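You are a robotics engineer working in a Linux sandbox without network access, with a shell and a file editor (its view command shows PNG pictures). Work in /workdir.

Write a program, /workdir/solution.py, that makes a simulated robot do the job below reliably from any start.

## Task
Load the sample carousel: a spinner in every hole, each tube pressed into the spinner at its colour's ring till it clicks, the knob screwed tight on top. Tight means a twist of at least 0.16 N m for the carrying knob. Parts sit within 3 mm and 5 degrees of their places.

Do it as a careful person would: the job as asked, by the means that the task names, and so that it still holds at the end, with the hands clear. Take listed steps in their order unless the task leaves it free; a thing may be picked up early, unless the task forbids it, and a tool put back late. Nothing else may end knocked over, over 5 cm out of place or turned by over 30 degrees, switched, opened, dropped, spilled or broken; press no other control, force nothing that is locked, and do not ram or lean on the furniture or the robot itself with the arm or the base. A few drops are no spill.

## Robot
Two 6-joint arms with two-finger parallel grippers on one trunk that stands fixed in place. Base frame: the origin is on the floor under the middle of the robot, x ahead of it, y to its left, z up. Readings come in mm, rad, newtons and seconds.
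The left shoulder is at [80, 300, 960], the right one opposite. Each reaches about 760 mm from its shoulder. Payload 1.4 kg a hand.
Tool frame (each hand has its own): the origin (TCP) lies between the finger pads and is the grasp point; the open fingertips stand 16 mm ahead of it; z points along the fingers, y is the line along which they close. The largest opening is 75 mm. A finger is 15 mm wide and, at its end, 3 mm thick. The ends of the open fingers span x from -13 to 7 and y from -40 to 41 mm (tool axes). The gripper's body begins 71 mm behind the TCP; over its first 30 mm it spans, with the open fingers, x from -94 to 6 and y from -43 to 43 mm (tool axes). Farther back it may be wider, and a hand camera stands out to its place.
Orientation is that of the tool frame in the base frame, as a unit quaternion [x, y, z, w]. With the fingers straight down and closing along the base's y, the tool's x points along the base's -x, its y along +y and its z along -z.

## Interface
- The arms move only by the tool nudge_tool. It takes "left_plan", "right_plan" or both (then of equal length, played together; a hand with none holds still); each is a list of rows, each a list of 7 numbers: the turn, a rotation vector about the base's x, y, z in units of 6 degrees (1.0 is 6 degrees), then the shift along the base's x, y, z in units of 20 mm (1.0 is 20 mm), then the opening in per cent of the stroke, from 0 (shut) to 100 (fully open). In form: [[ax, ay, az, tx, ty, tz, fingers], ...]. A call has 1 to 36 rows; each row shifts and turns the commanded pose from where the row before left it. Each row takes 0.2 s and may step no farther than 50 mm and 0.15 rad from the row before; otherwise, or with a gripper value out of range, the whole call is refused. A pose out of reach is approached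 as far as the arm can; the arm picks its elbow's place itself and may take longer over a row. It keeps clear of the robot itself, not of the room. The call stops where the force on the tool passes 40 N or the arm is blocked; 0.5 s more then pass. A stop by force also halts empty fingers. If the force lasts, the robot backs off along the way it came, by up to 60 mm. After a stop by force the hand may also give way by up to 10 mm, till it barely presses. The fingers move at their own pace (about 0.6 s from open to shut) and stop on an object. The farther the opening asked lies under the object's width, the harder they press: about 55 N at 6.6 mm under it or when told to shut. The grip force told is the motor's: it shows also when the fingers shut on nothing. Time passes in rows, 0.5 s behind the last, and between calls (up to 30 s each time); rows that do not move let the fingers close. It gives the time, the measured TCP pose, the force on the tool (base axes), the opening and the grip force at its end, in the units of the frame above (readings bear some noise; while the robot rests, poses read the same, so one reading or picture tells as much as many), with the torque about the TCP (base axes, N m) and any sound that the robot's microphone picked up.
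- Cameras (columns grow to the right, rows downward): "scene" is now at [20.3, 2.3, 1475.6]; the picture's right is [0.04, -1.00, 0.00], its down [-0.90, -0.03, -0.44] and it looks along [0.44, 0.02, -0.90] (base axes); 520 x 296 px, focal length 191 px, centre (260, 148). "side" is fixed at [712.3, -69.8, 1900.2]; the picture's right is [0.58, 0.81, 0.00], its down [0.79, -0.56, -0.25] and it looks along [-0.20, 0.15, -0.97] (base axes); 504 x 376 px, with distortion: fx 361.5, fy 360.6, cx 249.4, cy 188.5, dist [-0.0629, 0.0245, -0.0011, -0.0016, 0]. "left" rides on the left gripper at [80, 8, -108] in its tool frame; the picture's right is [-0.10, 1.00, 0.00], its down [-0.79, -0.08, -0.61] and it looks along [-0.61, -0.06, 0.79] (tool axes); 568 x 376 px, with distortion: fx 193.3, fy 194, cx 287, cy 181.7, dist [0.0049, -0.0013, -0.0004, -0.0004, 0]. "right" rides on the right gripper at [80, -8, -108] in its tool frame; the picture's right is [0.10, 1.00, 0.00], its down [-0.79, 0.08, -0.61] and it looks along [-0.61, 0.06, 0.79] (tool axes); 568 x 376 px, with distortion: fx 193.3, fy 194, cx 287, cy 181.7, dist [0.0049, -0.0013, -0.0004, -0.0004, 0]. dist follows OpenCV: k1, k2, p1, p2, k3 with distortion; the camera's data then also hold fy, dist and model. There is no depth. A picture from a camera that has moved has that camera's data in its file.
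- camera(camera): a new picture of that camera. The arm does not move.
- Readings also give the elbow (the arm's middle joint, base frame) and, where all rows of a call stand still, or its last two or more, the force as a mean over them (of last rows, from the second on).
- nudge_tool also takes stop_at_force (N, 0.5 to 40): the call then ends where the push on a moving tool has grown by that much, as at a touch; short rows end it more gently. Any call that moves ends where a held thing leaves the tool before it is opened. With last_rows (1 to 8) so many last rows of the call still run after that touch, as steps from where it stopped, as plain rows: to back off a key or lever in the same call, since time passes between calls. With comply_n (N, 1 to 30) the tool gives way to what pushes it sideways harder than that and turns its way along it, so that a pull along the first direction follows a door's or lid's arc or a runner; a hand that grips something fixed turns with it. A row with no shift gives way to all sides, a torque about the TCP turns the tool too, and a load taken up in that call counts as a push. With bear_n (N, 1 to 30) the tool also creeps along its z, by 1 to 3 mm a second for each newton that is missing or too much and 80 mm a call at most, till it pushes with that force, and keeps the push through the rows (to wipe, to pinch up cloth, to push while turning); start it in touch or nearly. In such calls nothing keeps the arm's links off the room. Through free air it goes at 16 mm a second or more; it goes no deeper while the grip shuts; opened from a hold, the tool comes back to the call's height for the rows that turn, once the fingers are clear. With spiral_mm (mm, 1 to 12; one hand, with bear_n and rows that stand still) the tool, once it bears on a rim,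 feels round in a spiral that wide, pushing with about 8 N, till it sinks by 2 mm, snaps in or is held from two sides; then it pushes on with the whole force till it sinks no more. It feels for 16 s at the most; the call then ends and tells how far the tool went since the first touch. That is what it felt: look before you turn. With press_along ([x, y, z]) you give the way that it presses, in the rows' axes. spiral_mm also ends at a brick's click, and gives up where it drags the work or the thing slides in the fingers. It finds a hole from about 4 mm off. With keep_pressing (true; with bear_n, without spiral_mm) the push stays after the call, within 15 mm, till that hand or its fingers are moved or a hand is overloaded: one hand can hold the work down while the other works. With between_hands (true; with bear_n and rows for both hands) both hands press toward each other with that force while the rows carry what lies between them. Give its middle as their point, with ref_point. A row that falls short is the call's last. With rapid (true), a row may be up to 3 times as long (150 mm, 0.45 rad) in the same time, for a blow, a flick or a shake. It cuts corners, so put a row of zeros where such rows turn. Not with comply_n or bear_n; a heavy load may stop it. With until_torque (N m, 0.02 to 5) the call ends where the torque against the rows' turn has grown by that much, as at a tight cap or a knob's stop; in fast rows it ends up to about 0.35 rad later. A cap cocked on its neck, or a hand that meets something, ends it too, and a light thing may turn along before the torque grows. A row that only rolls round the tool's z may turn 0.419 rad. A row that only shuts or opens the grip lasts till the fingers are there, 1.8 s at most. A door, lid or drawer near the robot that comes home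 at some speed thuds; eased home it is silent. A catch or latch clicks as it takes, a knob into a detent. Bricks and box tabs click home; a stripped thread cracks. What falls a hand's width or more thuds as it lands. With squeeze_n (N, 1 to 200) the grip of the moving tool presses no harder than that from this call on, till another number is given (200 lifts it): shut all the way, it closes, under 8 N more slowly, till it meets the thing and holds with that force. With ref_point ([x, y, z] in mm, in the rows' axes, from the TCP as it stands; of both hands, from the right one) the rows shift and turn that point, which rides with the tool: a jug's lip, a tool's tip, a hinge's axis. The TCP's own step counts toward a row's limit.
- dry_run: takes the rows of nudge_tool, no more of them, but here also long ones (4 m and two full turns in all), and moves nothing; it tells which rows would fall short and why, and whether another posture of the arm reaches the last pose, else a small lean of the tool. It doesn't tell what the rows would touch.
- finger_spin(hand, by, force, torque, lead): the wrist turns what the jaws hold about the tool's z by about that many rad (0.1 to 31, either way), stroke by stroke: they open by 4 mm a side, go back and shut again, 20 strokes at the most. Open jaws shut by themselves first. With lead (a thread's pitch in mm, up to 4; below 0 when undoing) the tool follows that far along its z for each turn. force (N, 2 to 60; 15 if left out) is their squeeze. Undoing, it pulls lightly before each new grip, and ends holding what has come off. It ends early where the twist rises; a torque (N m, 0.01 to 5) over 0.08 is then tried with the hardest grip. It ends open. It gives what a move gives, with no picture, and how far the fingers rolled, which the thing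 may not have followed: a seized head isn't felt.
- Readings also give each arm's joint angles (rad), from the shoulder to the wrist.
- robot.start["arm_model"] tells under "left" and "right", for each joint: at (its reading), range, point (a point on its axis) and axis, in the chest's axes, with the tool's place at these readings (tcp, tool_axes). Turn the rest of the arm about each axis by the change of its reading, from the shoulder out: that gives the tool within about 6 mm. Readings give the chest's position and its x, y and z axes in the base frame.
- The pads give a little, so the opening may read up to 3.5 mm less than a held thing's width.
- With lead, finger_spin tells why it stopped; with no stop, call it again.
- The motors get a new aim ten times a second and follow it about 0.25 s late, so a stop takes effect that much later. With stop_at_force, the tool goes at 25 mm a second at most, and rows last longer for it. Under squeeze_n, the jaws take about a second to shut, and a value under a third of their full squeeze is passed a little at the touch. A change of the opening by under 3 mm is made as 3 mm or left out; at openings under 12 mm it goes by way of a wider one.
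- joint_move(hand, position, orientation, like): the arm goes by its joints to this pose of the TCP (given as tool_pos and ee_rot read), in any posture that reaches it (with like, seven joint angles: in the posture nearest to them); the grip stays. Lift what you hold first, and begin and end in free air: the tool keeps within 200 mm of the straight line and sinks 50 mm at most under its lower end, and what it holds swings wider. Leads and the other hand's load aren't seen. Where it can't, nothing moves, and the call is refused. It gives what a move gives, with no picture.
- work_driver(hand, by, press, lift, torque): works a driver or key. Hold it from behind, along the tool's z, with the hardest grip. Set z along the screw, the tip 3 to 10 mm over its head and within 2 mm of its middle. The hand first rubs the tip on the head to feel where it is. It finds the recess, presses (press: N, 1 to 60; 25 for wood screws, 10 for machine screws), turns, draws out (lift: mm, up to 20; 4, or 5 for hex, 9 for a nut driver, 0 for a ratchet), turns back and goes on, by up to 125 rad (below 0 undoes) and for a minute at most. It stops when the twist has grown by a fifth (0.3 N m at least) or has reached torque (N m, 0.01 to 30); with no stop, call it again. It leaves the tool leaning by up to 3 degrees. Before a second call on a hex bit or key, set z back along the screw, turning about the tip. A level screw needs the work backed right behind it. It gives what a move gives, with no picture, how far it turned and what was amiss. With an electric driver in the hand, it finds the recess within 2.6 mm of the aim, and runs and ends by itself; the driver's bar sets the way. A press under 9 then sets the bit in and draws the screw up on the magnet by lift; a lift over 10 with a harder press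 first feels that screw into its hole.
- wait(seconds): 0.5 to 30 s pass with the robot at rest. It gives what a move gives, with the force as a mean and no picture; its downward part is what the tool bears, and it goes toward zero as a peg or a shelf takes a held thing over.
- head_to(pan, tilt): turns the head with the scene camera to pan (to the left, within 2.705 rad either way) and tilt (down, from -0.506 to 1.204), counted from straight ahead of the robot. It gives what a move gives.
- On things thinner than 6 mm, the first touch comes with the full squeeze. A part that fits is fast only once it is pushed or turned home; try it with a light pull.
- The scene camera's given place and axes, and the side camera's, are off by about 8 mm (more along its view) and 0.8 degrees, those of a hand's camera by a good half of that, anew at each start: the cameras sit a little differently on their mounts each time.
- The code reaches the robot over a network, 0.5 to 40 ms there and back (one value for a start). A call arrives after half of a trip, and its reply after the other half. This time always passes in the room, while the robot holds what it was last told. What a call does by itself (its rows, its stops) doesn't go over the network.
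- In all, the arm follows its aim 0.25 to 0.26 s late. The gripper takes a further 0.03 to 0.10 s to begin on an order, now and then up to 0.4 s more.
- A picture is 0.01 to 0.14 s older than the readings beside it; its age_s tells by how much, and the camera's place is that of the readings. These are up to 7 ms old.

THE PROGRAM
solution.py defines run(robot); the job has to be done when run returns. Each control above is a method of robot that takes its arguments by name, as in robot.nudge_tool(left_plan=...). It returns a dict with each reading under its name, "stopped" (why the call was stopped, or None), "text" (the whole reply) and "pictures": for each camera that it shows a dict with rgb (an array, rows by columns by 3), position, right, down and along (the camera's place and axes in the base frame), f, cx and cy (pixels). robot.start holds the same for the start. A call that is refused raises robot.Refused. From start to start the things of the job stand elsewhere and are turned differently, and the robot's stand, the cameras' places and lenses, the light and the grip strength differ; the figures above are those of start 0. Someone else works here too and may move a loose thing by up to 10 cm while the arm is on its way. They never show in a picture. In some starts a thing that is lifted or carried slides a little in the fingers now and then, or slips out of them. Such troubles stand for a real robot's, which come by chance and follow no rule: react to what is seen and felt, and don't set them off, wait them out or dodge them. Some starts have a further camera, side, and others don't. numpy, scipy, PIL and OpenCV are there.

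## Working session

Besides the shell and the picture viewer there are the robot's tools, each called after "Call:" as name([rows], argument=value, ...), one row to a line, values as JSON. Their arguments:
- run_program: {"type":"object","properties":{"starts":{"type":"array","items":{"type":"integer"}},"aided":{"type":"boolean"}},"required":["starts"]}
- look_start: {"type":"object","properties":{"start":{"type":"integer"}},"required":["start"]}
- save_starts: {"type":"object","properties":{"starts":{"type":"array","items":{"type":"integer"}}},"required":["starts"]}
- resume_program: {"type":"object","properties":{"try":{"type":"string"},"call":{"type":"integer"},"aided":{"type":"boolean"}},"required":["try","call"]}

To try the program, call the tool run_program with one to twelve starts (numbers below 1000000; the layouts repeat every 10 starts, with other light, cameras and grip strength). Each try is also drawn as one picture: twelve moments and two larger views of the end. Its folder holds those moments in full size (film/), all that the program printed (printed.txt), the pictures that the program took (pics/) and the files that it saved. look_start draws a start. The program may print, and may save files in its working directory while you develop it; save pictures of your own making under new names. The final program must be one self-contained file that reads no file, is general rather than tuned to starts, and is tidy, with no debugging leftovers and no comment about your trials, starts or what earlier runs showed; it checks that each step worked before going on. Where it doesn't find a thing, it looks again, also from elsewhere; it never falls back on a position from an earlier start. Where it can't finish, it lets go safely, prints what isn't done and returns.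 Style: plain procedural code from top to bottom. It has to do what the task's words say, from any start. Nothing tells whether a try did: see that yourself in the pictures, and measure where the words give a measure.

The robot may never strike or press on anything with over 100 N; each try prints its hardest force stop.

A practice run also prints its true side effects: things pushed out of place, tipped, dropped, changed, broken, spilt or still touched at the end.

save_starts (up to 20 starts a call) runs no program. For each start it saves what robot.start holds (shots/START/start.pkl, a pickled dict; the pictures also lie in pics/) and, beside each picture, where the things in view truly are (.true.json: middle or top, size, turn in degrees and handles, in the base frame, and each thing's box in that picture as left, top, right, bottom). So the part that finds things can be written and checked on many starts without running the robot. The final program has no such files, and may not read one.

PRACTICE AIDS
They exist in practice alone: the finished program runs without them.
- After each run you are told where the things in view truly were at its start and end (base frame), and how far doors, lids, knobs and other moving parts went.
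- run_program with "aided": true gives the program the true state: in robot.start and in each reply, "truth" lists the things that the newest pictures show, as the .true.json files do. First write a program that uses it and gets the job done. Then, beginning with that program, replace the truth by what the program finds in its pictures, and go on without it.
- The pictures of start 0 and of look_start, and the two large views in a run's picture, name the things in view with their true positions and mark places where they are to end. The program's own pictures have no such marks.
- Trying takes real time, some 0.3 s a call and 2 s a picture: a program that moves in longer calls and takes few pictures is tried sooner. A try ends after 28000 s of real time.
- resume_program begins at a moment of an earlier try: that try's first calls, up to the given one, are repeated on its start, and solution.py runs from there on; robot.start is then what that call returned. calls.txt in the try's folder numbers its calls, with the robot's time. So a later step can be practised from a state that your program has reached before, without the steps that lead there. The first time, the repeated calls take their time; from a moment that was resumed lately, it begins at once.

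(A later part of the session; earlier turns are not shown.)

```bash
cd /workdir; cat src/p4_motion.py src/p5_search.py
```

```text
# ---------------------------------------------------------------- keeping clear

class Setback(Exception):
    """A step did not work as planned."""


def hand_balls(s, hand, opening, loaded):
    """Balls in the tool frame that fill a hand and, if loaded, the part that it holds."""
    finger = FINGER_BALLS + [0, opening / 2, 0, 0]
    balls = [finger, finger * [1, -1, 1, 1], BODY_BALLS,
             [CAMERA_BALL * [1, np.sign(s.arms[hand].eye[1]), 1, 1]]]
    tcp, rot = true_tool(s, hand)[:2]
    for name in carried_by(s, hand) if loaded else []:
        origin, axes, _ = pose(s, name)
        for low, high, radius in CYLINDERS_FOR_CLEARANCE[kind_of(name)]:
            for height in np.arange(low + min(radius, 5), high, 12):
                balls.append([[*(origin + height * axes[:, 2] - tcp) @ rot, radius]])
    return np.vstack(balls)


def arm_balls(s, hand, q, balls):
    """The centres and radii of the balls that fill a whole arm, at each row of joint angles."""
    tcp, rot, _, points, _ = true_tool(s, hand, np.atleast_2d(q))
    share = np.linspace(0, 1, 6)[:, None]
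    elbow, wrist = points[:, 2:3], points[:, 3:4]
    centres = [tcp[:, None] + balls[:, :3] @ rot.swapaxes(1, 2), elbow + share * (wrist - elbow),
               elbow + share[1:3] * (points[:, 1:2] - elbow)]
    return np.concatenate(centres, 1), np.concatenate([balls[:, 3], [48, 42, 36, 36, 36, 40, 42, 42]])


def obstacles(s, hand, ignore=(), postures=None):
    """What an arm has to keep clear of, as padded cylinders, boxes and half spaces.

    The other arm counts where it is, or else in each of the given postures.
    """
    known = {}
    rows = [[0, 0, 900, *UP, 650, 55, 0], [*s.arms[hand].points[0] + [10, 0, 0], *UP, 50, 25, 35]]
    boxes = [(np.array([20.0, 0.0, 890.0]), np.eye(3), np.array([115.0, 410.0, 28.0]))]
    walls = [[*UP, -pose(s, "bench")[0][2]]] + s.walls
    for name in sorted(bodies(s) - set(ignore)):
        origin, rot, _ = pose(s, name, known)
        if name in BLOCKS:
            half = np.array(BLOCKS[name][:3]) * [1, 1, 0.5]
            if name == "tube rack" and not s.parts.keys() & TUBES:
                half[2] = (RACK_FLOOR + TUBE_LEN) / 2
            boxes.append((origin + half * UP, rot, half))
        elif root_of(s, name) not in HANDS:
            rows += [[*origin + low * rot[:, 2], *rot[:, 2], high - low, radius, 0]
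                     for low, high, radius in CYLINDERS_FOR_CLEARANCE[kind_of(name)]]
    arm = s.arms[other(hand)]
    for q in [arm.q] if postures is None else postures:
        centres, radii = arm_balls(s, other(hand), q, hand_balls(s, other(hand), arm.opening, True))
        rows += [[*centre, *UP, 0, 0, radius + 28] for centre, radius in zip(centres[0], radii)]
    return SimpleNamespace(cylinders=np.array(rows, np.float32), boxes=boxes, walls=np.array(walls))


def outside(excess):
    """The signed distance to a solid, from how far a point lies beyond it along each of its axes."""
    return (np.sqrt(sum(np.maximum(e, 0) ** 2 for e in excess))
            + np.minimum(np.max(excess, axis=0), 0))


def clearance(s, hand, q, balls, things):
    """The least gap between the arm and the obstacles at each row of joint angles, up to 40."""
    centres, radii = arm_balls(s, hand, q, balls)
    gaps = np.minimum((centres @ things.walls[:, :3].T + things.walls[:, 3]).min(2) - radii, 40)
    for middle, rot, half in things.boxes:
        excess = np.abs((centres - middle) @ rot) - half
        gaps = np.minimum(gaps, outside(np.moveaxis(excess, 2, 0)) - radii)
    low, high = centres.min((0, 1)) - 90, centres.max((0, 1)) + 90
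    centres = centres.astype(np.float32)
    for row in things.cylinders:
        axis, (length, radius, pad) = row[3:6], row[6:]
        middle, extent = row[:3] + axis * length / 2, np.abs(axis) * length / 2 + radius + pad
        if (middle + extent > low).all() and (middle - extent < high).all():
            off = centres - middle
            along = off @ axis
            across = np.sqrt(np.maximum(np.einsum("nki,nki->nk", off, off) - along ** 2, 0))
            gaps = np.minimum(gaps, outside([across - radius, np.abs(along) - length / 2]) - pad - radii)
    return gaps.min(1)


def effort(a, b):
    """About how far the hand and the arm travel between two postures, in mm."""
    return length_of((b - a) * [550, 500, 400, 240, 200, 130])


def between(a, b, step):
    return np.linspace(a, b, int(effort(a, b) / step) + 2)[1:]


def route(s, hand, goal):
    """Postures that lead to the goal through free air, by a raised or drawn-in way if need be."""
    arm, things = s.arms[hand], obstacles(s, hand)
    balls = hand_balls(s, hand, max(arm.opening, arm.order), True)
    ends = np.array([arm.q, goal])
    end_gaps = clearance(s, hand, ends, balls, things)
    tcps, rots = true_tool(s, hand, ends)[:2]
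    rise, back, tilt = combinations([0, 30, 60, 100, 150, 220], [0, 50, 120, 200], [0, 0.3])
    stops = []
    for end, tcp, rot in zip(ends, tcps, rots):
        outward = unit((tcp - arm.points[0]) * [1, 1, 0])
        q = joints_for(s, hand, tcp + np.outer(rise, UP) - np.outer(back, outward),
                       turn(np.outer(tilt, np.cross(outward, UP))) @ rot)[1:]
        q = q[room_of(arm, q) > 0.05]
        stops.append([end, *q[clearance(s, hand, q, balls, things) > 15]] if len(q) else [end])
    ways = sorted(([ends[0], a, b, goal] for a in stops[0] for b in stops[1]),
                  key=lambda way: sum(effort(a, b) for a, b in zip(way, way[1:])))
    shortfalls = {}

    def shortfall(a, b):
        key = a.tobytes() + b.tobytes()
        if key not in shortfalls:
            q = between(a, b, 14)
            away = length_of(true_tool(s, hand, q)[0][:, None] - tcps)
            needed = np.minimum((end_gaps - 2 + 0.25 * np.maximum(away - 15, 0)).min(1), 25)
            shortfalls[key] = (needed - clearance(s, hand, q, balls, things)).max()
        return shortfalls[key]

    for allowed in (0, 8):
        for way in ways[:400]:
            if all(shortfall(way[k], way[k + 1]) <= allowed for k in (0, 2, 1)):
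                return np.vstack([between(a, b, 36) for a, b in zip(way, way[1:]) if effort(a, b) > 0.1]
                                 or [goal[None]])
    raise Setback(f"no free way for the {hand} arm")


# ---------------------------------------------------------------- moving

def send(s, hand, aims, orders=None, **options):
    """Play joint commands, with an opening for each, as the rows of as few calls as possible."""
    arm = s.arms[hand]
    orders = [arm.order] * len(aims) if orders is None else orders
    path, openings = [arm.aim], []
    for aim, order in zip(aims, orders):
        tcp, rot = forward(arm, np.array([path[-1], aim]))[:2]
        count = int(max(length_of(tcp[1] - tcp[0]) / 45, length_of(turn_between(*rot)) / 0.135)) + 1
        path += list(np.linspace(path[-1], aim, count + 1)[1:])
        openings += [np.clip(order / OPEN * 100, 0, 100)] * count
    tcp, rot = forward(arm, np.array(path))[:2]
    rows = np.column_stack([turn_between(rot[:-1], rot[1:]) / (6 * DEG), np.diff(tcp, axis=0) / 20,
                            openings]).round(6)
    arm.aim, arm.order = path[-1], orders[-1]
    heard = ""
    for part in np.array_split(rows, -(-len(rows) // 36)):
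        reply = s.robot.nudge_tool(**{hand + "_plan": part.tolist()}, **options)
        take_readings(s, reply)
        heard += reply["text"]
        if reply["stopped"] or "out of reach" in reply["text"]:
            arm.aim, arm.aim_known = arm.q.copy(), False
            raise Setback(f"the {hand} arm stopped: {reply['stopped'] or 'out of reach'}")
    return heard


def lag_at(arm, q):
    """How far each joint's command has to run ahead of it, down and up its range, in a posture."""
    return arm.lag + LAG_GROWTH * (length_of((forward(arm, q)[0] - arm.points[0])[:2]) / 400 - 1.05)


def commands_along(arm, path):
    """Commands that lead the joints along a path, each running ahead of its joint by the friction."""
    aims, lag, at, way = [], arm.aim - arm.q, arm.q, np.zeros(6, int)
    for q in path:
        way = np.where(np.abs(q - at) > 0.04 * DEG, np.sign(q - at), way).astype(int)
        lag = np.where(way != 0, lag_at(arm, q)[(way + 1) // 2, range(6)], lag)
        at = np.where(np.abs(q - at) > 0.04 * DEG, q, at)
        aims.append(at + lag)
    return np.array(aims), way


def follow(s, hand, path, free=True, **options):
    """Move along a path of postures; a move through free air also measures the friction anew."""
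    arm, start = s.arms[hand], s.arms[hand].q
    aims, way = commands_along(arm, path)
    taken_up = start + 0.85 * (aims[0] - path[0]) + 0.15 * (arm.aim - start)
    lag = lag_at(arm, path[-1])
    rest = np.where(way != 0, 0.2 * aims[-1] + 0.8 * (path[-1] + lag.mean(0)), aims[-1])
    heard = send(s, hand, [taken_up, *aims, *[aims[-1]] * 3, rest], **options)
    if free and arm.aim_known:
        friction_note(s, hand, start, path, aims, way)  #DEV
        side = (way + 1) // 2, range(6)
        change = np.clip(aims[-1] - arm.q - lag[side], -1.0 * DEG, 1.0 * DEG)
        arm.lag[side] += 0.4 * change * (way != 0)
        arm.lag[1] = np.maximum(arm.lag[1], arm.lag[0] + 0.5 * np.diff(LAG, axis=0)[0])
    note("follow", hand, "n", len(path), "move", (path[-1] - start) / DEG, "miss", (arm.q - path[-1]) / DEG,  #DEV
         "mm", forward(arm, arm.q)[0] - forward(arm, path[-1])[0])  #DEV
    return heard


def line(s, hand, tcp, rot, step):
    """The postures along a straight line from where the tool truly is to a pose."""
    here, axes = true_tool(s, hand)[:2]
    rotation = turn_between(axes, rot)
    count = int(max(length_of(tcp - here), 200 * length_of(rotation)) / step) + 1
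    share = np.linspace(0, 1, count + 1)[1:, None]
    path = joints_for(s, hand, here + share * (tcp - here), turn(share * rotation) @ axes)
    if room_of(s.arms[hand], path).min() < -0.05:
        raise Setback(f"a pose is out of the {hand} arm's reach")
    return path


def glide(s, hand, tcp, rot=None, step=12, **options):
    return follow(s, hand, line(s, hand, tcp, true_tool(s, hand)[1] if rot is None else rot, step), **options)


def travel(s, hand, goal):
    """Go to a posture through free air; a command that a stop has shifted is first set anew."""
    arm = s.arms[hand]
    if not arm.aim_known:
        aim = np.clip(arm.q + lag_at(arm, arm.q).mean(0), arm.low + 0.02, arm.high - 0.02)
        tcp, rot = forward(arm, aim)[:2]
        take_readings(s, s.robot.joint_move(hand=hand, position=tcp.tolist(), like=np.insert(aim, 2, 0).tolist(),
                                            orientation=Rotation.from_matrix(rot).as_quat().tolist()))
        arm.aim, arm.aim_known = aim, True
    follow(s, hand, route(s, hand, goal))


def set_fingers(s, hand, opening, squeeze=None):
    arm = s.arms[hand]
    options = {} if squeeze is None else {"squeeze_n": squeeze}
    if squeeze is not None or abs(arm.order - opening) > 1 or abs(arm.opening - opening) > 3:
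        return send(s, hand, [arm.aim] * 4, [opening] * 4, **options)
    return ""


# ---------------------------------------------------------------- searching a picture

CELL = 4.0
# The height of the plane in which a body is sought, its radius, and the turns that are tried.
SOUGHT = {"carousel": (PLATE_Z, 104, np.arange(0, 360, 9) * DEG),
          "spinner rack": (55, 112, np.arange(0, 180, 9) * DEG),
          "tube rack": (60, 106, np.arange(0, 180, 9) * DEG),
          "knob": (22, 24, [0.0])}


def put(s, name, xy, yaw, spread=(12, 12, 0.1)):
    """Say that a stand, or a part, stands on the bench."""
    if name in STANDS:
        reset(s, name, [*xy, yaw], spread)
        s.found.add(name)
    else:
        seat_part(s, name, "bench", [*xy, 0], [*spread[:2], 0.2, 0.004, 0.004])


def plane_grid(centre, half):
    steps = np.arange(-int(half / CELL), int(half / CELL) + 1) * CELL
    return centre + np.stack([*np.meshgrid(steps, steps), np.zeros((len(steps),) * 2)], -1)


def likeness(s, lens, image, name, centre, reach, yaws):
    """The places within reach of a centre that look most like a body: score, x, y and turn."""
    height, radius, _ = SOUGHT[kind_of(name)]
    trial = copy_of(s)
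    centre = np.array([*centre[:2], pose(s, "bench")[0][2] + height])
    patch, area = plane_grid(centre, radius + 24), plane_grid(centre, radius + 24 + reach)
    pixels = project(lens, area)
    blur = max(0.6 * length_of(centre - lens.at) / lens.focal[0] / CELL, 0.7)
    view = sample(image, pixels)
    view = cv2.GaussianBlur(cv2.medianBlur(view, 5) if name == "tube rack" else view, (0, 0), 0.7)
    margin = len(patch) // 2
    inside = in_picture(lens, pixels)[margin:-margin, margin:-margin]
    scores = []
    for yaw in yaws:
        put(trial, name, centre[:2], yaw)
        names = [name] if name == "tube rack" else carried_by(trial, name)
        depth, colour = cast(draw_scene(trial, {}, names, ()), lens.at, patch.reshape(-1, 3))
        drawn = cv2.GaussianBlur(colour.reshape(patch.shape).astype(np.float32), (0, 0), blur)
        mask = cv2.dilate(np.isfinite(depth).reshape(patch.shape[:2]).astype(np.float32),
                          cv2.getStructuringElement(cv2.MORPH_ELLIPSE, (9, 9)))
        scores.append(correlation(view, drawn, mask, 0.2 if name == "tube rack" else 2) * inside)
    best, which = np.max(scores, 0), np.argmax(scores, 0)
    peaks = np.argwhere((best == cv2.dilate(best, np.ones((11, 11)))) & (best > 0))
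    return sorted(((best[i, j], *area[i + margin, j + margin, :2], yaws[which[i, j]]) for i, j in peaks),
                  reverse=True)


def features(rgb, strongest=2):
    """Colours as brightness and hue, with a limit to the hue's strength."""
    grey = rgb.mean(-1, keepdims=True)
    hue = 1.2 * (rgb - grey) / (grey + 40)
    hue /= np.maximum(length_of(hue) / strongest, 1)[..., None]
    return np.concatenate([np.sqrt(grey / 255), hue], -1).astype(np.float32)


def correlation(view, drawn, mask, strongest):
    """How well a masked drawing agrees with each place in a view, in brightness and in hue."""
    def summed(values, weights):
        return cv2.matchTemplate(values, weights, cv2.TM_CCORR)

    view, drawn, mask = features(view, strongest), features(drawn, strongest), mask / mask.sum()
    mean = (drawn * mask[..., None]).sum((0, 1))
    means = np.stack([summed(view[..., c], mask) for c in range(4)], -1)
    spread = summed((view ** 2).sum(2), mask) - (means ** 2).sum(2)
    own = (mask[..., None] * (drawn - mean) ** 2).sum()
    agreed = summed(view, mask[..., None] * (drawn - mean)) / np.sqrt((np.maximum(spread, 0) + 0.05 * own) * own)
    return agreed - length_of(means[..., 1:] - mean[1:])


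def search(s, lens, picture, name, centre, reach):
    """The likeliest places of a body in a picture, best first: score, x, y and turn."""
    image, yaws = picture["rgb"].astype(np.float32), SOUGHT[kind_of(name)][2]
    places = []
    for _, x, y, yaw in likeness(s, lens, image, name, centre, reach, yaws)[:4]:
        finer = yaw + np.arange(-3, 4) * 3 * DEG if len(yaws) > 1 else yaws
        places += likeness(s, lens, image, name, [x, y], 20, finer)[:1]
    return sorted(places, reverse=True)
```

```bash
cd /workdir; cat src/p6_look.py
```

```text
# ---------------------------------------------------------------- looking

def photograph(s, camera):
    picture = s.robot.camera(camera=camera)["pictures"][camera]
    snapshot(s, camera)  #DEV
    return picture


def look(s, hand, names=None, picture=None):
    """Refine the estimate by a hand's picture; tells for each body how much of it was seen."""
    picture = picture or photograph(s, hand)
    result = fit_picture(s, hand, picture, sorted(bodies(s)) if names is None else names)
    for name in TUBES:
        if name in s.parts and s.parts[name].on in HANDS:
            result["glass"] = 1.0, fit_glass(s, hand, picture, name)
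    note("look", hand, brief(result))  #DEV
    return result


def shown(result, names):
    """The share of the bodies' expected edges that a fit found, and how many it expected."""
    shares, counts = np.array([result.get(name, (0, 0)) for name in names], float).T
    return shares @ counts / max(counts.sum(), 1), counts.sum()


def viewpoint(s, hand, target, sights, distances, dips, earlier=(), busy=None, ignore=()):
    """A free posture from which a hand's camera sees the sights round a target, from another side than earlier.

    busy lists postures of the other arm that have to stay free as well.
    """
    arm = s.arms[hand]
    azimuth, distance, dip, aside, lower = combinations(
        np.arange(-180, 180, 10) * DEG, distances, dips, [-0.55, -0.3, 0, 0.3, 0.55], [-0.15, 0, 0.2])
    eyes = target - distance[:, None] * (np.cos(dip)[:, None] * level(azimuth) - np.outer(np.sin(dip), UP))
    rot = tool_axes(azimuth + aside, 70 * DEG - dip + lower)
    q = inverse(arm, eyes - rot @ arm.eye, rot)
    room = room_of(arm, q)
    cost = (3 * np.log(distance) + effort(arm.q, q) / 1500 + 0.7 * np.abs(aside) + np.abs(lower)
            + 2 * np.abs(dip - dips[0]) + 3 * np.maximum(0.4 - room, 0)
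            + 4 * (np.cos(np.subtract.outer(azimuth, earlier)) ** 2).max(1, initial=0))
    order = np.argsort(cost)
    order = order[room[order] > 0.12][:6000]
    balls, things = hand_balls(s, hand, OPEN, True), obstacles(s, hand, postures=busy)
    scene, own = draw_scene(s, {}, sorted(bodies(s) - set(ignore)), [other(hand)]), draw_scene(s, {}, [], [hand])
    tcp, axes = true_tool(s, hand)[:2]
    eye, best = tcp + axes @ arm.eye, (np.inf, None)
    for batch in np.array_split(order, len(order) // 80 + 1):
        if not len(batch) or cost[batch[0]] > best[0]:
            break
        for k in batch[clearance(s, hand, q[batch], balls, things) > 25]:
            rays = sights - eyes[k]
            depth = np.minimum(cast(scene, eyes[k], sights)[0], cast(own, eye, eye + rays @ rot[k] @ axes.T)[0])
            seen = rays @ rot[k] @ arm.eye_axes
            beyond = (np.abs(seen[:, :2]) > 0.85 * arm.half_view * seen[:, 2:]).any(1)
            best = min(best, (cost[k] + 10 * np.mean(beyond | (depth < length_of(rays) - 6)), k))
    if best[1] is None:
        raise Setback(f"no place for the {hand} camera")
    k = best[1]
    note("view", hand, "az", azimuth[k] / DEG, "dist", distance[k], "dip", dip[k] / DEG, "aside", aside[k], "hidden", (best[0] - cost[k]) / 10)  #DEV
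    return joints_for(s, hand, eyes[k] - rot[k] @ arm.eye, rot[k]), azimuth[k]


def adopt(s, hand, picture, name, place):
    """Move the estimate so that a body lies where a search of a hand's picture found it."""
    height, radius, yaws = SOUGHT[kind_of(name)]
    origin, rot, _ = pose(s, name)
    period = len(yaws) * 9 * DEG
    yaw = bearing(rot[:, 0]) + (place[3] - bearing(rot[:, 0]) + period / 2) % period - period / 2
    marks = np.repeat(level(np.arange(4) * np.pi / 2) * radius * (len(yaws) > 1) + height * UP, 2, 0)
    seen = project(hand_lens(s, hand, picture), [*place[1:3], origin[2]] + marks @ turn(yaw * UP).T)
    mean, firmness = s.x.copy(), np.linalg.inv(s.cov)
    for _ in range(3):
        known = {}
        lens = hand_lens(s, hand, picture, known)
        origin, rot, _ = pose(s, name, known)
        edges = SimpleNamespace(points=origin + marks @ rot.T, across=np.tile(lens.axes.T[:2], (4, 1)),
                                tangents=np.tile(lens.axes.T[1::-1], (4, 1)),
                                owners=np.array([name] * 8), guess=np.zeros(8))
        linearise(lens, edges)
        offsets = ((seen - edges.pixels) * edges.normals).sum(1)
        information, _ = solve_edges(s, mean, firmness, body_maps(s, hand, lens, [name], known), edges,
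                                     offsets, np.full(8, 0.1), [1e4])
    s.cov = np.linalg.inv(information)


def recognise(s, hand, picture, name, reach):
    """Search a hand's picture for a body near its estimate, and keep the find if its edges fit."""
    for place in search(s, hand_lens(s, hand, picture), picture, name, point_on(s, name), reach)[:3]:
        trial = copy_of(s)
        adopt(trial, hand, picture, name, place)
        share, count = shown(fit_picture(trial, hand, picture, carried_by(s, name)), carried_by(s, name))
        note("recognise", hand, name, np.array(place), "share %.2f of %d" % (share, count))  #DEV
        if place[0] > 0.3 and share > 0.5 and count > 20:
            s.x, s.cov = trial.x, trial.cov
            return True
    return False


def top_points(s, name):
    height, radius, _ = SOUGHT[kind_of(name)]
    origin, rot, _ = pose(s, name)
    points = level(np.arange(8) * np.pi / 4) * radius * [1, 1 if name == "carousel" else 0.5, 0] + (height + 8) * UP
    if name == "tube rack":
        points = np.vstack([points, 0.7 * points * [1, 1, 0] + (RACK_FLOOR + COLLAR_TOP) * UP])
    return origin + points @ rot.T


def inspect(s, hand, name, earlier, reach):
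    """Look at a body from above, from a side not among the earlier ones; gives the picture if it is there."""
    sights = top_points(s, name)
    set_fingers(s, hand, OPEN)
    goal, azimuth = viewpoint(s, hand, sights.mean(0), sights, [270, 320, 380, 450, 550],
                              np.array([48, 38, 28, 18]) * DEG, earlier, ignore=carried_by(s, name))
    earlier.append(azimuth)
    travel(s, hand, goal)
    picture = photograph(s, hand)
    return picture if recognise(s, hand, picture, name, reach) else None


def nearer_hand(s, point):
    return min(HANDS, key=lambda hand: length_of(point - s.arms[hand].points[1]))


def fold(s, hand, swing=0.0):
    """Draw an arm in beside the trunk, turned outward by swing."""
    travel(s, hand, np.array([-swing, -0.7, 2.15, 1.05, np.pi / 2, 0]))


def turn_head(s, point):
    off = point - s.head
    tilt = min(np.arctan2(-off[2], length_of(off[:2])), 1.2)
    take_readings(s, s.robot.head_to(pan=float(bearing(off)), tilt=float(tilt)))


# ---------------------------------------------------------------- the survey

FAIR_SCORE = {"carousel": 0.55, "spinner rack": 0.6, "tube rack": 0.52, "knob": 0.7}


def overview(s, names):
    """Places where the head camera sees each of these bodies, with the arms folded out of its way."""
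    places = {name: [] for name in names}
    middle = s.middle
    for swing in (0.0, 0.9, 1.7, -0.7):
        for hand in HANDS:
            fold(s, hand, swing)
        turn_head(s, middle)
        picture = photograph(s, "scene")
        for name in names:
            places[name] += search(s, lens_of(picture), picture, name, middle, 500)
            places[name].sort(reverse=True)
            note("overview", name, np.array(places[name][:2]).ravel())  #DEV
        if all(found and found[0][0] > FAIR_SCORE[kind_of(name)] for name, found in places.items()):
            break
    return places


def confirm(s, name, places):
    """Check the places of a body with a hand's camera till it is found; gives two views of it."""
    for _, x, y, yaw in places[:3]:
        put(s, name, [x, y], yaw)
        hand, earlier, views = nearer_hand(s, point_on(s, name)), [], []
        for _ in range(3):
            picture = inspect(s, hand, name, earlier, 90)
            if picture:
                views.append((copy_of(s), hand, picture))
            if len(views) == 2:
                return views
    raise Setback(f"the {name} was not found")


def collar_misfit(s, hand, picture, name, doubt):
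    """How unlike each colour a tube's collar looks, within doubt of its estimate, and how much of it shows."""
    lens, centre = hand_lens(s, hand, picture), point_on(s, name, COLLAR_FOOT + 8)
    points = centre + np.column_stack(combinations(*[np.linspace(-doubt, doubt, 5)] * 2, [-2, 2]))
    pixels, depth = project(lens, points), cast(draw_scene(s, {}), lens.at, points)[0]
    clear = in_picture(lens, pixels) & (depth > length_of(points - lens.at) - 20)
    shades = features(np.multiply.outer([0.5, 0.62, 0.78, 1.0], np.array(list(COLOURS.values()), float)))
    seen = features(sample(picture["rgb"].astype(np.float32), pixels[None])[0])
    return np.percentile(length_of(seen[:, None, None] - shades).min(1), 15, axis=0), clear.mean()


def rack_tube(s, name, slot):
    seat_part(s, name, "tube rack", [*SLOTS[slot], RACK_FLOOR + 30], [0.4, 0.4, 0.1, 0.016, 0.016], pivot=30, slot=slot)


def sort_tubes(s, views):
    """Tell by their collars' colours which tube stands in which slot of the rack."""
    misfit = np.zeros((8, 8))
    for view, hand, picture in views:
        for slot, name in enumerate(TUBES):
            rack_tube(view, name, slot)
        for slot, name in enumerate(TUBES):
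            unlike, clear = collar_misfit(view, hand, picture, name, 6)
            misfit[slot] += clear ** 3 * unlike
    for slot, colour in zip(*linear_sum_assignment(misfit)):
        rack_tube(s, TUBES[colour], slot)
        note("slot", slot, TUBES[colour], misfit[slot, colour], np.sort(misfit[slot])[:3])  #DEV


def survey(s):
    """Find the carousel, the racks with their parts, and the knob."""
    for hand, arm in s.arms.items():
        follow(s, hand, between(arm.q, arm.q - [0, 0.4, 0, 0, 0, 0], 25))
        look(s, hand, [hand])
    for name, slot in zip(SPINNERS, SLOTS):
        seat_part(s, name, "spinner rack", [*slot, RACK_FLOOR + 20], [0.4, 0.4, 0.1, 0.01, 0.01], pivot=20)
    s.middle = 540 * level(np.array(s.now["head pan, tilt"][0])) + BENCH_Z * UP
    places = overview(s, STANDS + ("knob",))
    for name, found in places.items():
        if not found:
            raise Setback(f"the {name} was not found")
        put(s, name, found[0][1:3], found[0][3])
    s.middle = point_on(s, "carousel")
    back = unit(np.cross(point_on(s, "spinner rack") - point_on(s, "tube rack"), UP))
    back *= np.sign(back @ s.middle)
    s.walls.append([*-back, back @ s.middle + 150])
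    for hand in HANDS:
        look(s, hand, [hand])
    sort_tubes(s, confirm(s, "tube rack", places["tube rack"]))
    look(s, nearer_hand(s, point_on(s, "tube rack")))
    fold(s, nearer_hand(s, point_on(s, "tube rack")))
    for name in ("spinner rack", "knob", "carousel"):
        confirm(s, name, places[name])
    hand = other(nearer_hand(s, s.middle))
    fold(s, other(hand))
    inspect(s, hand, "carousel", [], 90)
    fold(s, hand)
```

```bash
cd /workdir; cat src/p7_handle.py src/p8_knob.py src/devhooks.py; echo ------; cat x6.py; echo -----; cat x7.py
```

```text
# ---------------------------------------------------------------- planning a transfer

TILTS = np.arange(33, 91, 3) * DEG
ASIDES = np.arange(-70, 71, 7) * DEG
APPROACH, HOVER, GAP = 45.0, 30.0, 13.0
# For each sort of part: the height on it at which it is gripped, its width there, the opening
# round it, the squeeze, and how far it is lifted to come clear of its rack.
GRIPS = {"spinner": SimpleNamespace(height=66.0, width=25.0, opening=42.0, squeeze=25, lift=62.0, tolerance=0.7),
         "tube": SimpleNamespace(height=151.0, width=12.0, opening=32.0, squeeze=25, lift=78.0, tolerance=0.45),
         "knob": SimpleNamespace(height=24.0, width=35.0, opening=54.0, squeeze=25, lift=50.0, tolerance=0.6)}


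def grip_of(name):
    return GRIPS["tube" if name in TUBES else kind_of(name)]


def place_for(s, name, hole):
    """Where a part goes: the body that takes it, the height of the mouth there, and how deep it sinks."""
    if name in SPINNERS:
        return SimpleNamespace(on="carousel", at=HOLES[hole], mouth=PLATE_Z, depth=STEM_LEN, hole=hole)
    if name in TUBES:
        return SimpleNamespace(on=spinner_at(s, hole), at=(0, 0), mouth=SPINNER_LEN, depth=COLLAR_FOOT, hole=hole)
    return SimpleNamespace(on="carousel", at=(0, 0), mouth=STUD_Z, depth=STUD_Z - POST_Z, hole=None)


def spinner_at(s, hole):
    for name in SPINNERS:
        if name in s.parts and s.parts[name].on == "carousel" and s.parts[name].slot == hole:
            return name
    return None


def mouth_of(s, place):
    return point_on(s, place.on, place.mouth, place.at)


def stances(s, hand, point):
    """The tool's axes for each tilt and each direction from which a hand may come at a point."""
    tilt, aside = combinations(TILTS, ASIDES)
    return tool_axes(bearing(point - s.arms[hand].points[0]) + aside, tilt)


def strain(s, hand, tcp, rot, balls, things, wanted=None):
    """A cost for each pose that grows near the joints' limits and near obstacles."""
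    q = joints_for(s, hand, np.broadcast_to(tcp, (len(rot), 3)), rot)
    room, cost = room_of(s.arms[hand], q), np.full(len(rot), np.inf)
    ok = (room > 0.02) & (True if wanted is None else wanted)
    if ok.any():
        gap = clearance(s, hand, q[ok], balls, things)
        cost[ok] = (np.maximum(1 - room[ok] / 0.35, 0) ** 2 + 4 * np.maximum(1 - gap / 12, 0) ** 2
                    + np.where(gap < 2, np.inf, 0) + 0.25 * (q[ok, 4] - np.pi / 2) ** 2)
    return cost


def plan_transfer(s, hand, name, place):
    """The best way for a hand to take an upright part to its place, tilted alike at both ends."""
    grip = grip_of(name)
    things = obstacles(s, hand, [name], postures=[])
    balls = hand_balls(s, hand, grip.opening, False)
    source, mouth = point_on(s, name, grip.height), mouth_of(s, place)
    takes, puts = stances(s, hand, source), stances(s, hand, mouth)
    take = strain(s, hand, source, takes, balls, things)
    for tcp in (source - APPROACH * takes[:, :, 2], source + grip.lift * UP):
        take += 0.5 * strain(s, hand, tcp, takes, balls, things, np.isfinite(take))
    hover = strain(s, hand, mouth + (grip.height + HOVER) * UP, puts, balls, things)
    balls = hand_balls(s, hand, grip.width + 14, False)
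    depths = np.linspace(min(place.depth - 2, 0.14 * place.depth + 5), place.depth - 2, 8)
    lowered = [hover]
    for depth in depths:
        lowered.append(strain(s, hand, mouth + (grip.height - depth) * UP, puts, balls, things,
                              np.isfinite(lowered[-1])))
    lowered = hover + np.array(lowered[1:]) + 0.025 * (place.depth - depths)[:, None]
    take, put_cost = (c.reshape(len(TILTS), -1) for c in (take, lowered.min(0)))
    total = take.min(1) + put_cost.min(1) + 0.5 * (TILTS - 50 * DEG) ** 2
    t = np.argmin(total)
    a, b = t * len(ASIDES) + take[t].argmin(), t * len(ASIDES) + put_cost[t].argmin()
    return SimpleNamespace(hand=hand, cost=total[t], take=takes[a], put=puts[b], tilt=TILTS[t],
                           depth=depths[lowered[:, b].argmin()])


def best_transfer(s, name, place):
    first = nearer_hand(s, point_on(s, name))
    plan = plan_transfer(s, first, name, place)
    if plan.cost > 6:
        plan = min(plan, plan_transfer(s, other(first), name, place), key=lambda p: p.cost)
    return plan


# ---------------------------------------------------------------- taking a part

def make_way(s, hand, postures):
    """Fold the other arm if it stands near where this one is going."""
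    balls = hand_balls(s, other(hand), OPEN, True)
    things = obstacles(s, other(hand), bodies(s), postures)
    things.boxes, things.walls = [], things.walls[:1]
    if clearance(s, other(hand), s.arms[other(hand)].q, balls, things)[0] < 30:
        fold(s, other(hand))


def hold(s, hand, name, height):
    """Say that a part, where it is now, lies between a hand's pads."""
    tcp, rot = true_tool(s, hand)[:2]
    origin, axes, _ = pose(s, name)
    axis = unit(axes[:, 2] @ rot * [1, 0, 1])
    seat_part(s, name, hand, (origin + height * axes[:, 2] - tcp) @ rot * [1, 0, 1], [0.8, 0.3, 0.6, 0.01, 0.015],
              pivot=height, axes=np.column_stack([np.cross([0, 1, 0], axis), [0, 1, 0], axis]))


def holds(s, hand, name):
    return -5 < s.arms[hand].opening - grip_of(name).width < 3


def take(s, name, plan):
    hand, grip, rot = plan.hand, grip_of(name), plan.take
    before = lambda: point_on(s, name, grip.height) - APPROACH * rot[:, 2]
    goal = joints_for(s, hand, before(), rot)
    make_way(s, hand, [goal])
    set_fingers(s, hand, grip.opening)
    travel(s, hand, goal)
    share, count = shown(look(s, hand), [name])
    if share < 0.45 or count < 10:
        raise Setback(f"the {name} is not where it was")
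    if length_of(np.cross(before() - true_tool(s, hand)[0], rot[:, 2])) > 4:
        glide(s, hand, before(), rot)
    glide(s, hand, point_on(s, name, grip.height), rot)
    look(s, hand)
    for _ in range(3):
        miss = point_on(s, name, grip.height) - true_tool(s, hand)[0]
        note("take miss", miss @ rot)  #DEV
        if length_of(miss) < 2:
            break
        glide(s, hand, point_on(s, name, grip.height), rot)
    set_fingers(s, hand, 0, grip.squeeze)
    note("gripped", s.arms[hand].opening, s.now[hand + "_grip_force"])  #DEV
    if not holds(s, hand, name):
        raise Setback(f"the {name} is not between the fingers")
    hold(s, hand, name, grip.height)
    glide(s, hand, true_tool(s, hand)[0] + grip.lift * UP, step=8, free=False)
    look(s, hand)
    note("in hand", s.x[s.index[name]] / [1, 1, 1, DEG, DEG])  #DEV


# ---------------------------------------------------------------- setting a part in

def upright_at(s, hand, name, foot, rot):
    """The tool's pose, near the axes rot, that stands the part it holds upright on a point."""
    tcp, axes = true_tool(s, hand)[:2]
    origin, part_axes, _ = pose(s, name)
    rot = turn(np.cross(rot @ (part_axes[:, 2] @ axes), UP)) @ rot
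    return foot + rot @ ((tcp - origin) @ axes), rot


def entry_miss(s, hand, name, mouth):
    """By how much a held part's foot would miss a mouth if the shoulder alone lowered it.

    Also gives how each joint moves that landing point, and the shoulder's turn per mm down.
    """
    axes, points = true_tool(s, hand)[2:4]
    foot = point_on(s, name)
    moves = np.cross(axes, foot - points)
    slide = moves[1] / moves[1, 2]
    return (foot - slide * (foot - mouth)[2] - mouth)[:2], (moves - np.outer(moves[:, 2], slide))[:, :2], -1 / moves[1, 2]


def steer(s, hand, name, place, tolerance):
    """Bring a held part's foot over its mouth by the wrist, in fading swings that beat its friction."""
    arm, wrist = s.arms[hand], np.array([0, 0, 0, 1, 1, 0])
    swings = np.array([2.2, -2.1, 2, -1.9, 1.8, -1.7, 1.6, -1.5, 1.4, -1.3, 1.2, -1.1, 1, 0, 0])
    aim = np.where(wrist, arm.q + arm.lag.mean(0), arm.aim)
    for _ in range(4):
        miss, moves, _ = entry_miss(s, hand, name, mouth_of(s, place))
        note("steer miss", miss, "gap", (point_on(s, name) - mouth_of(s, place))[2])  #DEV
        if length_of(miss) < tolerance:
            break
        aim[3:5] += np.linalg.solve(moves[3:5].T, -miss)
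        way = arm.way
        send(s, hand, aim + np.outer(swings, wrist * np.diff(LAG, axis=0)[0] / 2))
        arm.way = np.where(wrist, way, arm.way)


def lower_by_shoulder(s, hand, name, mouth, depth):
    per_mm = entry_miss(s, hand, name, mouth)[2]
    q, drop = s.arms[hand].q, (point_on(s, name) - mouth)[2] + depth
    follow(s, hand, between(q, q + [0, per_mm * drop, 0, 0, 0, 0], 3), free=False)


def watch(s, hand, name, place, plan, earlier):
    """Set the other hand's camera where it sees the mouth and the part that goes in; gives its bearing."""
    mouth = mouth_of(s, place)
    busy = [joints_for(s, hand, *upright_at(s, hand, name, mouth + rise * UP, plan.put))
            for rise in (HOVER + 10, -plan.depth / 2, -plan.depth - 45)]
    rim = level(np.arange(6) * np.pi / 3) * 14 - (8 if name in TUBES else 0) * UP
    sights = mouth + np.vstack([rim, np.outer(np.linspace(0.1, 0.85, 5) * grip_of(name).height, UP)])
    set_fingers(s, other(hand), OPEN)
    goal, azimuth = viewpoint(s, other(hand), mouth + 15 * UP, sights, [160, 190, 225, 270, 320, 390, 470],
                              np.array([22, 14, 30, 38, 46]) * DEG, earlier, busy,
                              [name, place.on] if name in TUBES else [name])
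    travel(s, other(hand), goal)
    return azimuth


def line_up(s, name, place, plan):
    """Watch a held part and move it till it stands upright just over its mouth."""
    hand, tolerance = plan.hand, grip_of(name).tolerance
    for _ in range(7):
        loosen(s, name, [0.2, 0.05, 0.2, 0.002, 0.003])
        if name not in TUBES:
            look(s, hand)
        look(s, other(hand))
        mouth = mouth_of(s, place)
        miss, gap = length_of(entry_miss(s, hand, name, mouth)[0]), (point_on(s, name) - mouth)[2]
        lean = length_of(pose(s, name)[1][:2, 2])
        note("line up: miss", entry_miss(s, hand, name, mouth)[0], "gap", gap, "lean", lean / DEG, "in hand", s.x[s.index[name]] / [1, 1, 1, DEG, DEG])  #DEV
        if miss < 1.5 * tolerance and 2 < gap < GAP + 9 and lean < 2 * DEG:
            return
        if miss > 5 or not GAP - 4 < gap < GAP + 8 or lean > 1.5 * DEG:
            glide(s, hand, *upright_at(s, hand, name, mouth + GAP * UP, plan.put))
        if GAP - 4 < (point_on(s, name) - mouth)[2]:
            steer(s, hand, name, place, tolerance)


def set_in(s, name, place, plan):
    hand, watcher = plan.hand, other(plan.hand)
    over = lambda rise: upright_at(s, hand, name, mouth_of(s, place) + rise * UP, plan.put)
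    earlier = [bearing(plan.put[:, 2])]
    watch(s, hand, name, place, plan, earlier)
    look(s, watcher)
    travel(s, hand, joints_for(s, hand, *over(HOVER)))
    loosen(s, name, [1, 0.1, 1, 0.003, 0.02])
    look(s, hand)
    look(s, watcher)
    note("in hand", s.x[s.index[name]] / [1, 1, 1, DEG, DEG])  #DEV
    glide(s, hand, *over(9))
    for _ in range(4):
        look(s, hand)
        look(s, watcher)
        if steer(s, hand, name, place, 0.8) == 0:
            break
    lower_by_shoulder(s, hand, name, mouth_of(s, place), 6)
    look(s, watcher)
    note("entered", point_on(s, name) - mouth_of(s, place), s.now[hand + "_ft_force"])  #DEV
    glide(s, hand, *over(-plan.depth), step=5, free=False)
    look(s, watcher)
    note("lowered", point_on(s, name) - mouth_of(s, place), "of", plan.depth, s.now[hand + "_ft_force"])  #DEV
    set_fingers(s, hand, grip_of(name).width + 14)
    seat_part(s, name, place.on, [*place.at, place.mouth], [0.4, 0.4, 3, 0.02, 0.02], pivot=place.depth, slot=place.hole)
    glide(s, hand, true_tool(s, hand)[0] + (plan.depth + 15) * UP)
    look(s, watcher)
    look(s, hand)
    note("seated", s.x[s.index[name]] / [1, 1, 1, DEG, DEG])  #DEV


# ---------------------------------------------------------------- pressing a tube home

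STIFFNESS = np.array([80.0, 80.0, 80.0, 10.0, 10.0, 10.0])
# Where a tube that stands in its spinner can be gripped: the height, the width there, and a cost.
PRESS_GRIPS = ((152.0, 12.0, 0.0), (177.0, 8.0, 0.7))


def plan_press(s, name):
    """The best hand, grip and stance for pushing a tube down."""
    plans = []
    for hand in HANDS:
        things, balls = obstacles(s, hand, [name], postures=[]), hand_balls(s, hand, 26, False)
        above = point_on(s, name, TUBE_LEN + 30)
        rot = stances(s, hand, above)
        over = strain(s, hand, above, rot, balls, things)
        for height, width, cost in PRESS_GRIPS:
            total = cost + 0.5 * over + strain(s, hand, point_on(s, name, height - 3), rot, balls, things, np.isfinite(over))
            total += 0.5 * (np.arccos(-rot[:, 2, 2]) - 40 * DEG) ** 2
            plans.append(SimpleNamespace(hand=hand, cost=total.min(), rot=rot[total.argmin()], height=height, width=width))
    return min(plans, key=lambda plan: plan.cost)


def push_aim(s, hand, q, force):
    """The joint command that makes the soft arm, held at the posture q, push straight down."""
    arm = s.arms[hand]
    tcp, _, axes, points = forward(arm, q)
    torque = np.cross(axes, points - tcp)[:, 2] / 1000
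    friction = np.clip(torque / 0.05, -1, 1) * np.diff(lag_at(arm, q), axis=0)[0] / 2
    return q + lag_at(arm, q).mean(0) + friction * min(force / 3, 1) + force * torque / STIFFNESS


# ---------------------------------------------------------------- screwing the knob on

def widest_stroke(s, hand, tilts):
    """The tilt, and the first and last bearing, of the longest clockwise turn a hand can give the knob."""
    things = obstacles(s, hand, ["knob"], postures=[])
    balls = hand_balls(s, hand, GRIPS["knob"].opening, False)
    post = point_on(s, "carousel", POST_Z)
    bearings = bearing(post - s.arms[hand].points[0]) + np.arange(66, -67, -3) * DEG
    strokes = []
    for tilt in tilts:
        rot = tool_axes(bearings, np.full(len(bearings), tilt))
        free = sum(strain(s, hand, post + rise * UP, rot, balls, things) for rise in (20, 45)) < 1.3
        ends = np.diff(np.r_[0, free, 0]).nonzero()[0].reshape(-1, 2) - [0, 1]
        strokes += [SimpleNamespace(hand=hand, tilt=tilt, first=bearings[a], last=bearings[b],
                                    merit=bearings[a] - bearings[b] - 0.6 * tilt) for a, b in ends]
    return max(strokes, key=lambda stroke: stroke.merit, default=None)


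def twist(s, hand, angle, step, free=False):
    """Turn the tool about the upright line through the stud."""
    tcp, rot = true_tool(s, hand)[:2]
    stud = point_on(s, "carousel", STUD_Z)
    turns = turn(np.outer(np.linspace(0, angle, int(abs(angle) / step) + 2)[1:], UP))
    return follow(s, hand, joints_for(s, hand, stud + turns @ (tcp - stud), turns @ rot), free)


import pickle as _pickle, time as _time, os as _os, traceback as _tb
np.set_printoptions(precision=2, suppress=True, linewidth=250)
_T0 = _time.time()
_CALLS = [0]
_LOG = [None]
def note(*words):
    if _LOG[0] is not None:
        print("[%d %.0fs]" % (_CALLS[0], _time.time() - _T0), *[("%.2f" % w if isinstance(w, float) else w) for w in words], file=_LOG[0], flush=True)
    elif _os.environ.get("NOTE"):
        print(*[("%.2f" % w if isinstance(w, float) else w) for w in words])
def brief(result):
    return " ".join("%s:%.2f/%d" % (str(k).replace(" tube", "T").replace("spinner ", "S"), *v) for k, v in result.items() if v[1] >= 8)
def snapshot(s, tag):
    if _LOG[0] is None:
        return
    d = {k: v for k, v in vars(s).items() if k not in ("robot", "shown")}
    d["now"] = {k: v for k, v in s.now.items() if k != "pictures"}
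    _os.makedirs("snap", exist_ok=True)
    _pickle.dump(d, open("snap/%04d_%s.pkl" % (_CALLS[0], tag), "wb"))
class Logged:
    def __init__(self, robot):
        self.r = robot
        self.start, self.Refused = robot.start, robot.Refused
        _LOG[0] = open("log.txt", "w")
        self.f = open("calls.pkl", "wb")
    def __getattr__(self, name):
        def call(**kw):
            o = getattr(self.r, name)(**kw)
            _CALLS[0] += 1
            _pickle.dump((_CALLS[0], name, kw, {k: v for k, v in o.items() if k != "pictures"}), self.f); self.f.flush()
            known = ("clock", "left_", "right_", "left joints", "right joints", "chest", "head pan")
            extra = [l for l in o.get("text", "").split("\n") if l.strip() and not l.startswith(known)]
            if name != "camera" and (extra or o.get("stopped")):
                note("TEXT", name, o.get("stopped"), extra)
            return o
        return call
def resumed(robot, path):
    s = SimpleNamespace(**_pickle.load(open(path, "rb")))
    s.robot = Logged(robot)
    _CALLS[0] = int(_os.path.basename(path)[:4])
    if "left_tool_pos" in robot.start:
        s.now = robot.start
    return s
def truth(s, cam, *names):
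    o = s.robot.camera(camera=cam); snapshot(s, cam)
    for t in (o.get("truth") or []):
        if any(n in t["name"] for n in names):
            note("TRUE", {k: v for k, v in t.items() if k not in ("box", "size")})
    return o["pictures"][cam]
def friction_note(s, hand, start, path, aims, way):
    if _LOG[0] is not None:
        with open("friction.pkl", "ab") as f:
            _pickle.dump(dict(hand=hand, start=start, path=np.array(path), aim=aims[-1], way=way, q=s.arms[hand].q, lever=true_tool(s, hand)[4]), f)
------
def run(robot):
    s = resumed(robot, "/workdir/runs/014_start6/snap/0065_released.pkl")
    for a in s.arms.values(): a.lag = LAG.copy()
    try:
        name = "knob"
        glide(s, s.plan.hand, true_tool(s, s.plan.hand)[0] + 35 * UP)
        strokes = [widest_stroke(s, hand, TILTS[::2]) for hand in HANDS]
        note(strokes)
        stroke = max(filter(None, strokes), key=lambda k: k.merit)
        hand, watcher = stroke.hand, other(stroke.hand); arm = s.arms[hand]
        centre = lambda: point_on(s, "carousel", (point_on(s, name, 24) - point_on(s, "carousel"))[2])
        arc = lambda a, b, step: joints_for(s, hand, centre(), tool_axes(np.linspace(a, b, int(abs(a - b) / step) + 2), np.full(int(abs(a - b) / step) + 2, stroke.tilt)))
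        fold(s, watcher)
        set_fingers(s, hand, 56)
        travel(s, hand, joints_for(s, hand, centre() + 30 * UP, tool_axes(stroke.first, stroke.tilt)))
        look(s, hand)
        for k in range(26):
            for _ in range(3):
                miss = centre() - true_tool(s, hand)[0]
                if length_of(miss) < 3.5: break
                glide(s, hand, centre(), tool_axes(stroke.first, stroke.tilt), step=8)
            if k % 2 == 0:
                loosen(s, name, [0.1, 0.1, 1, 0.002, 0.002]); look(s, hand)
                note("KNOB", point_on(s, name) - point_on(s, "carousel", POST_Z), s.x[s.index[name]][3:] / DEG, s.x[s.index["carousel"]] / [1, 1, DEG])
            set_fingers(s, hand, 0, 10)
            t0 = s.now[hand + "_wrist_torque"]
            twist(s, hand, stroke.last - stroke.first, 7 * DEG)
            note("STROKE", k, miss, "T", t0, s.now[hand + "_wrist_torque"], "F", s.now[hand + "_ft_force"], arm.opening, s.now[hand + "_grip_force"], "az", (bearing(true_tool(s, hand)[1][:, 2]) - stroke.last) / DEG)
            set_fingers(s, hand, 56)
            follow(s, hand, arc(stroke.last, stroke.first, 7 * DEG)[1:])
            snapshot(s, "stroke")
    except Setback as e:
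        print("SETBACK", e); note(_tb.format_exc())
-----
import re
def run(robot):
    s = new_state(robot)
    rng = np.random.default_rng(1); out = []
    L, R = s.arms["left"], s.arms["right"]
    for hand, arm in s.arms.items():
        follow(s, hand, between(arm.q, arm.q - [0, 0.4, 0, 0, 0, 0], 25))
    fold(s, "left")
    for k, (p, az, tilt, opening) in enumerate((((520, -30, 1100), 0.5, 60, 75), ((480, 0, 1120), 1.3, 55, 75), ((520, -30, 1150), 0.3, 80, 10))):
        set_fingers(s, "right", opening); set_fingers(s, "left", opening)
        travel(s, "right", inverse(R, np.array(p, float), tool_axes(az, tilt * DEG)))
        n = 0
        while n < 50:
            target = np.array(p) + rng.normal(0, [70, 50, 60]) + [-40, 20, 40]
            rot = tool_axes(rng.uniform(-1.6, 0.5), rng.uniform(40, 85) * DEG)
            away = unit(np.array([rng.normal(-0.3, 0.6), 1, rng.normal(0, 0.4)]))
            q = inverse(L, target + np.outer(np.linspace(240, 0, 33), away), np.tile(rot, (33, 1, 1)))
            if room_of(L, q).min() < 0.05: continue
            path = np.vstack([np.linspace(L.aim, q[0], 4)[:-1], q])
            tcp, ax = forward(L, path)[:2]
            rows = np.column_stack([turn_between(ax[:-1], ax[1:]) / (6 * DEG), np.diff(tcp, axis=0) / 20, np.full(35, opening / .75)])
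            try:
                o = robot.dry_run(left_plan=rows.round(5).tolist())
            except robot.Refused as e:
                print("refused", e); n += 1; continue
            if n == 0: print(o["text"][-400:])
            out.append(dict(path=path[1:], right=R.q.copy(), opening=opening, text=o["text"])); n += 1
    _pickle.dump(out, open("dry.pkl", "wb"))
    _LOG[0] = open("log.txt", "w"); snapshot(s, "end")
```

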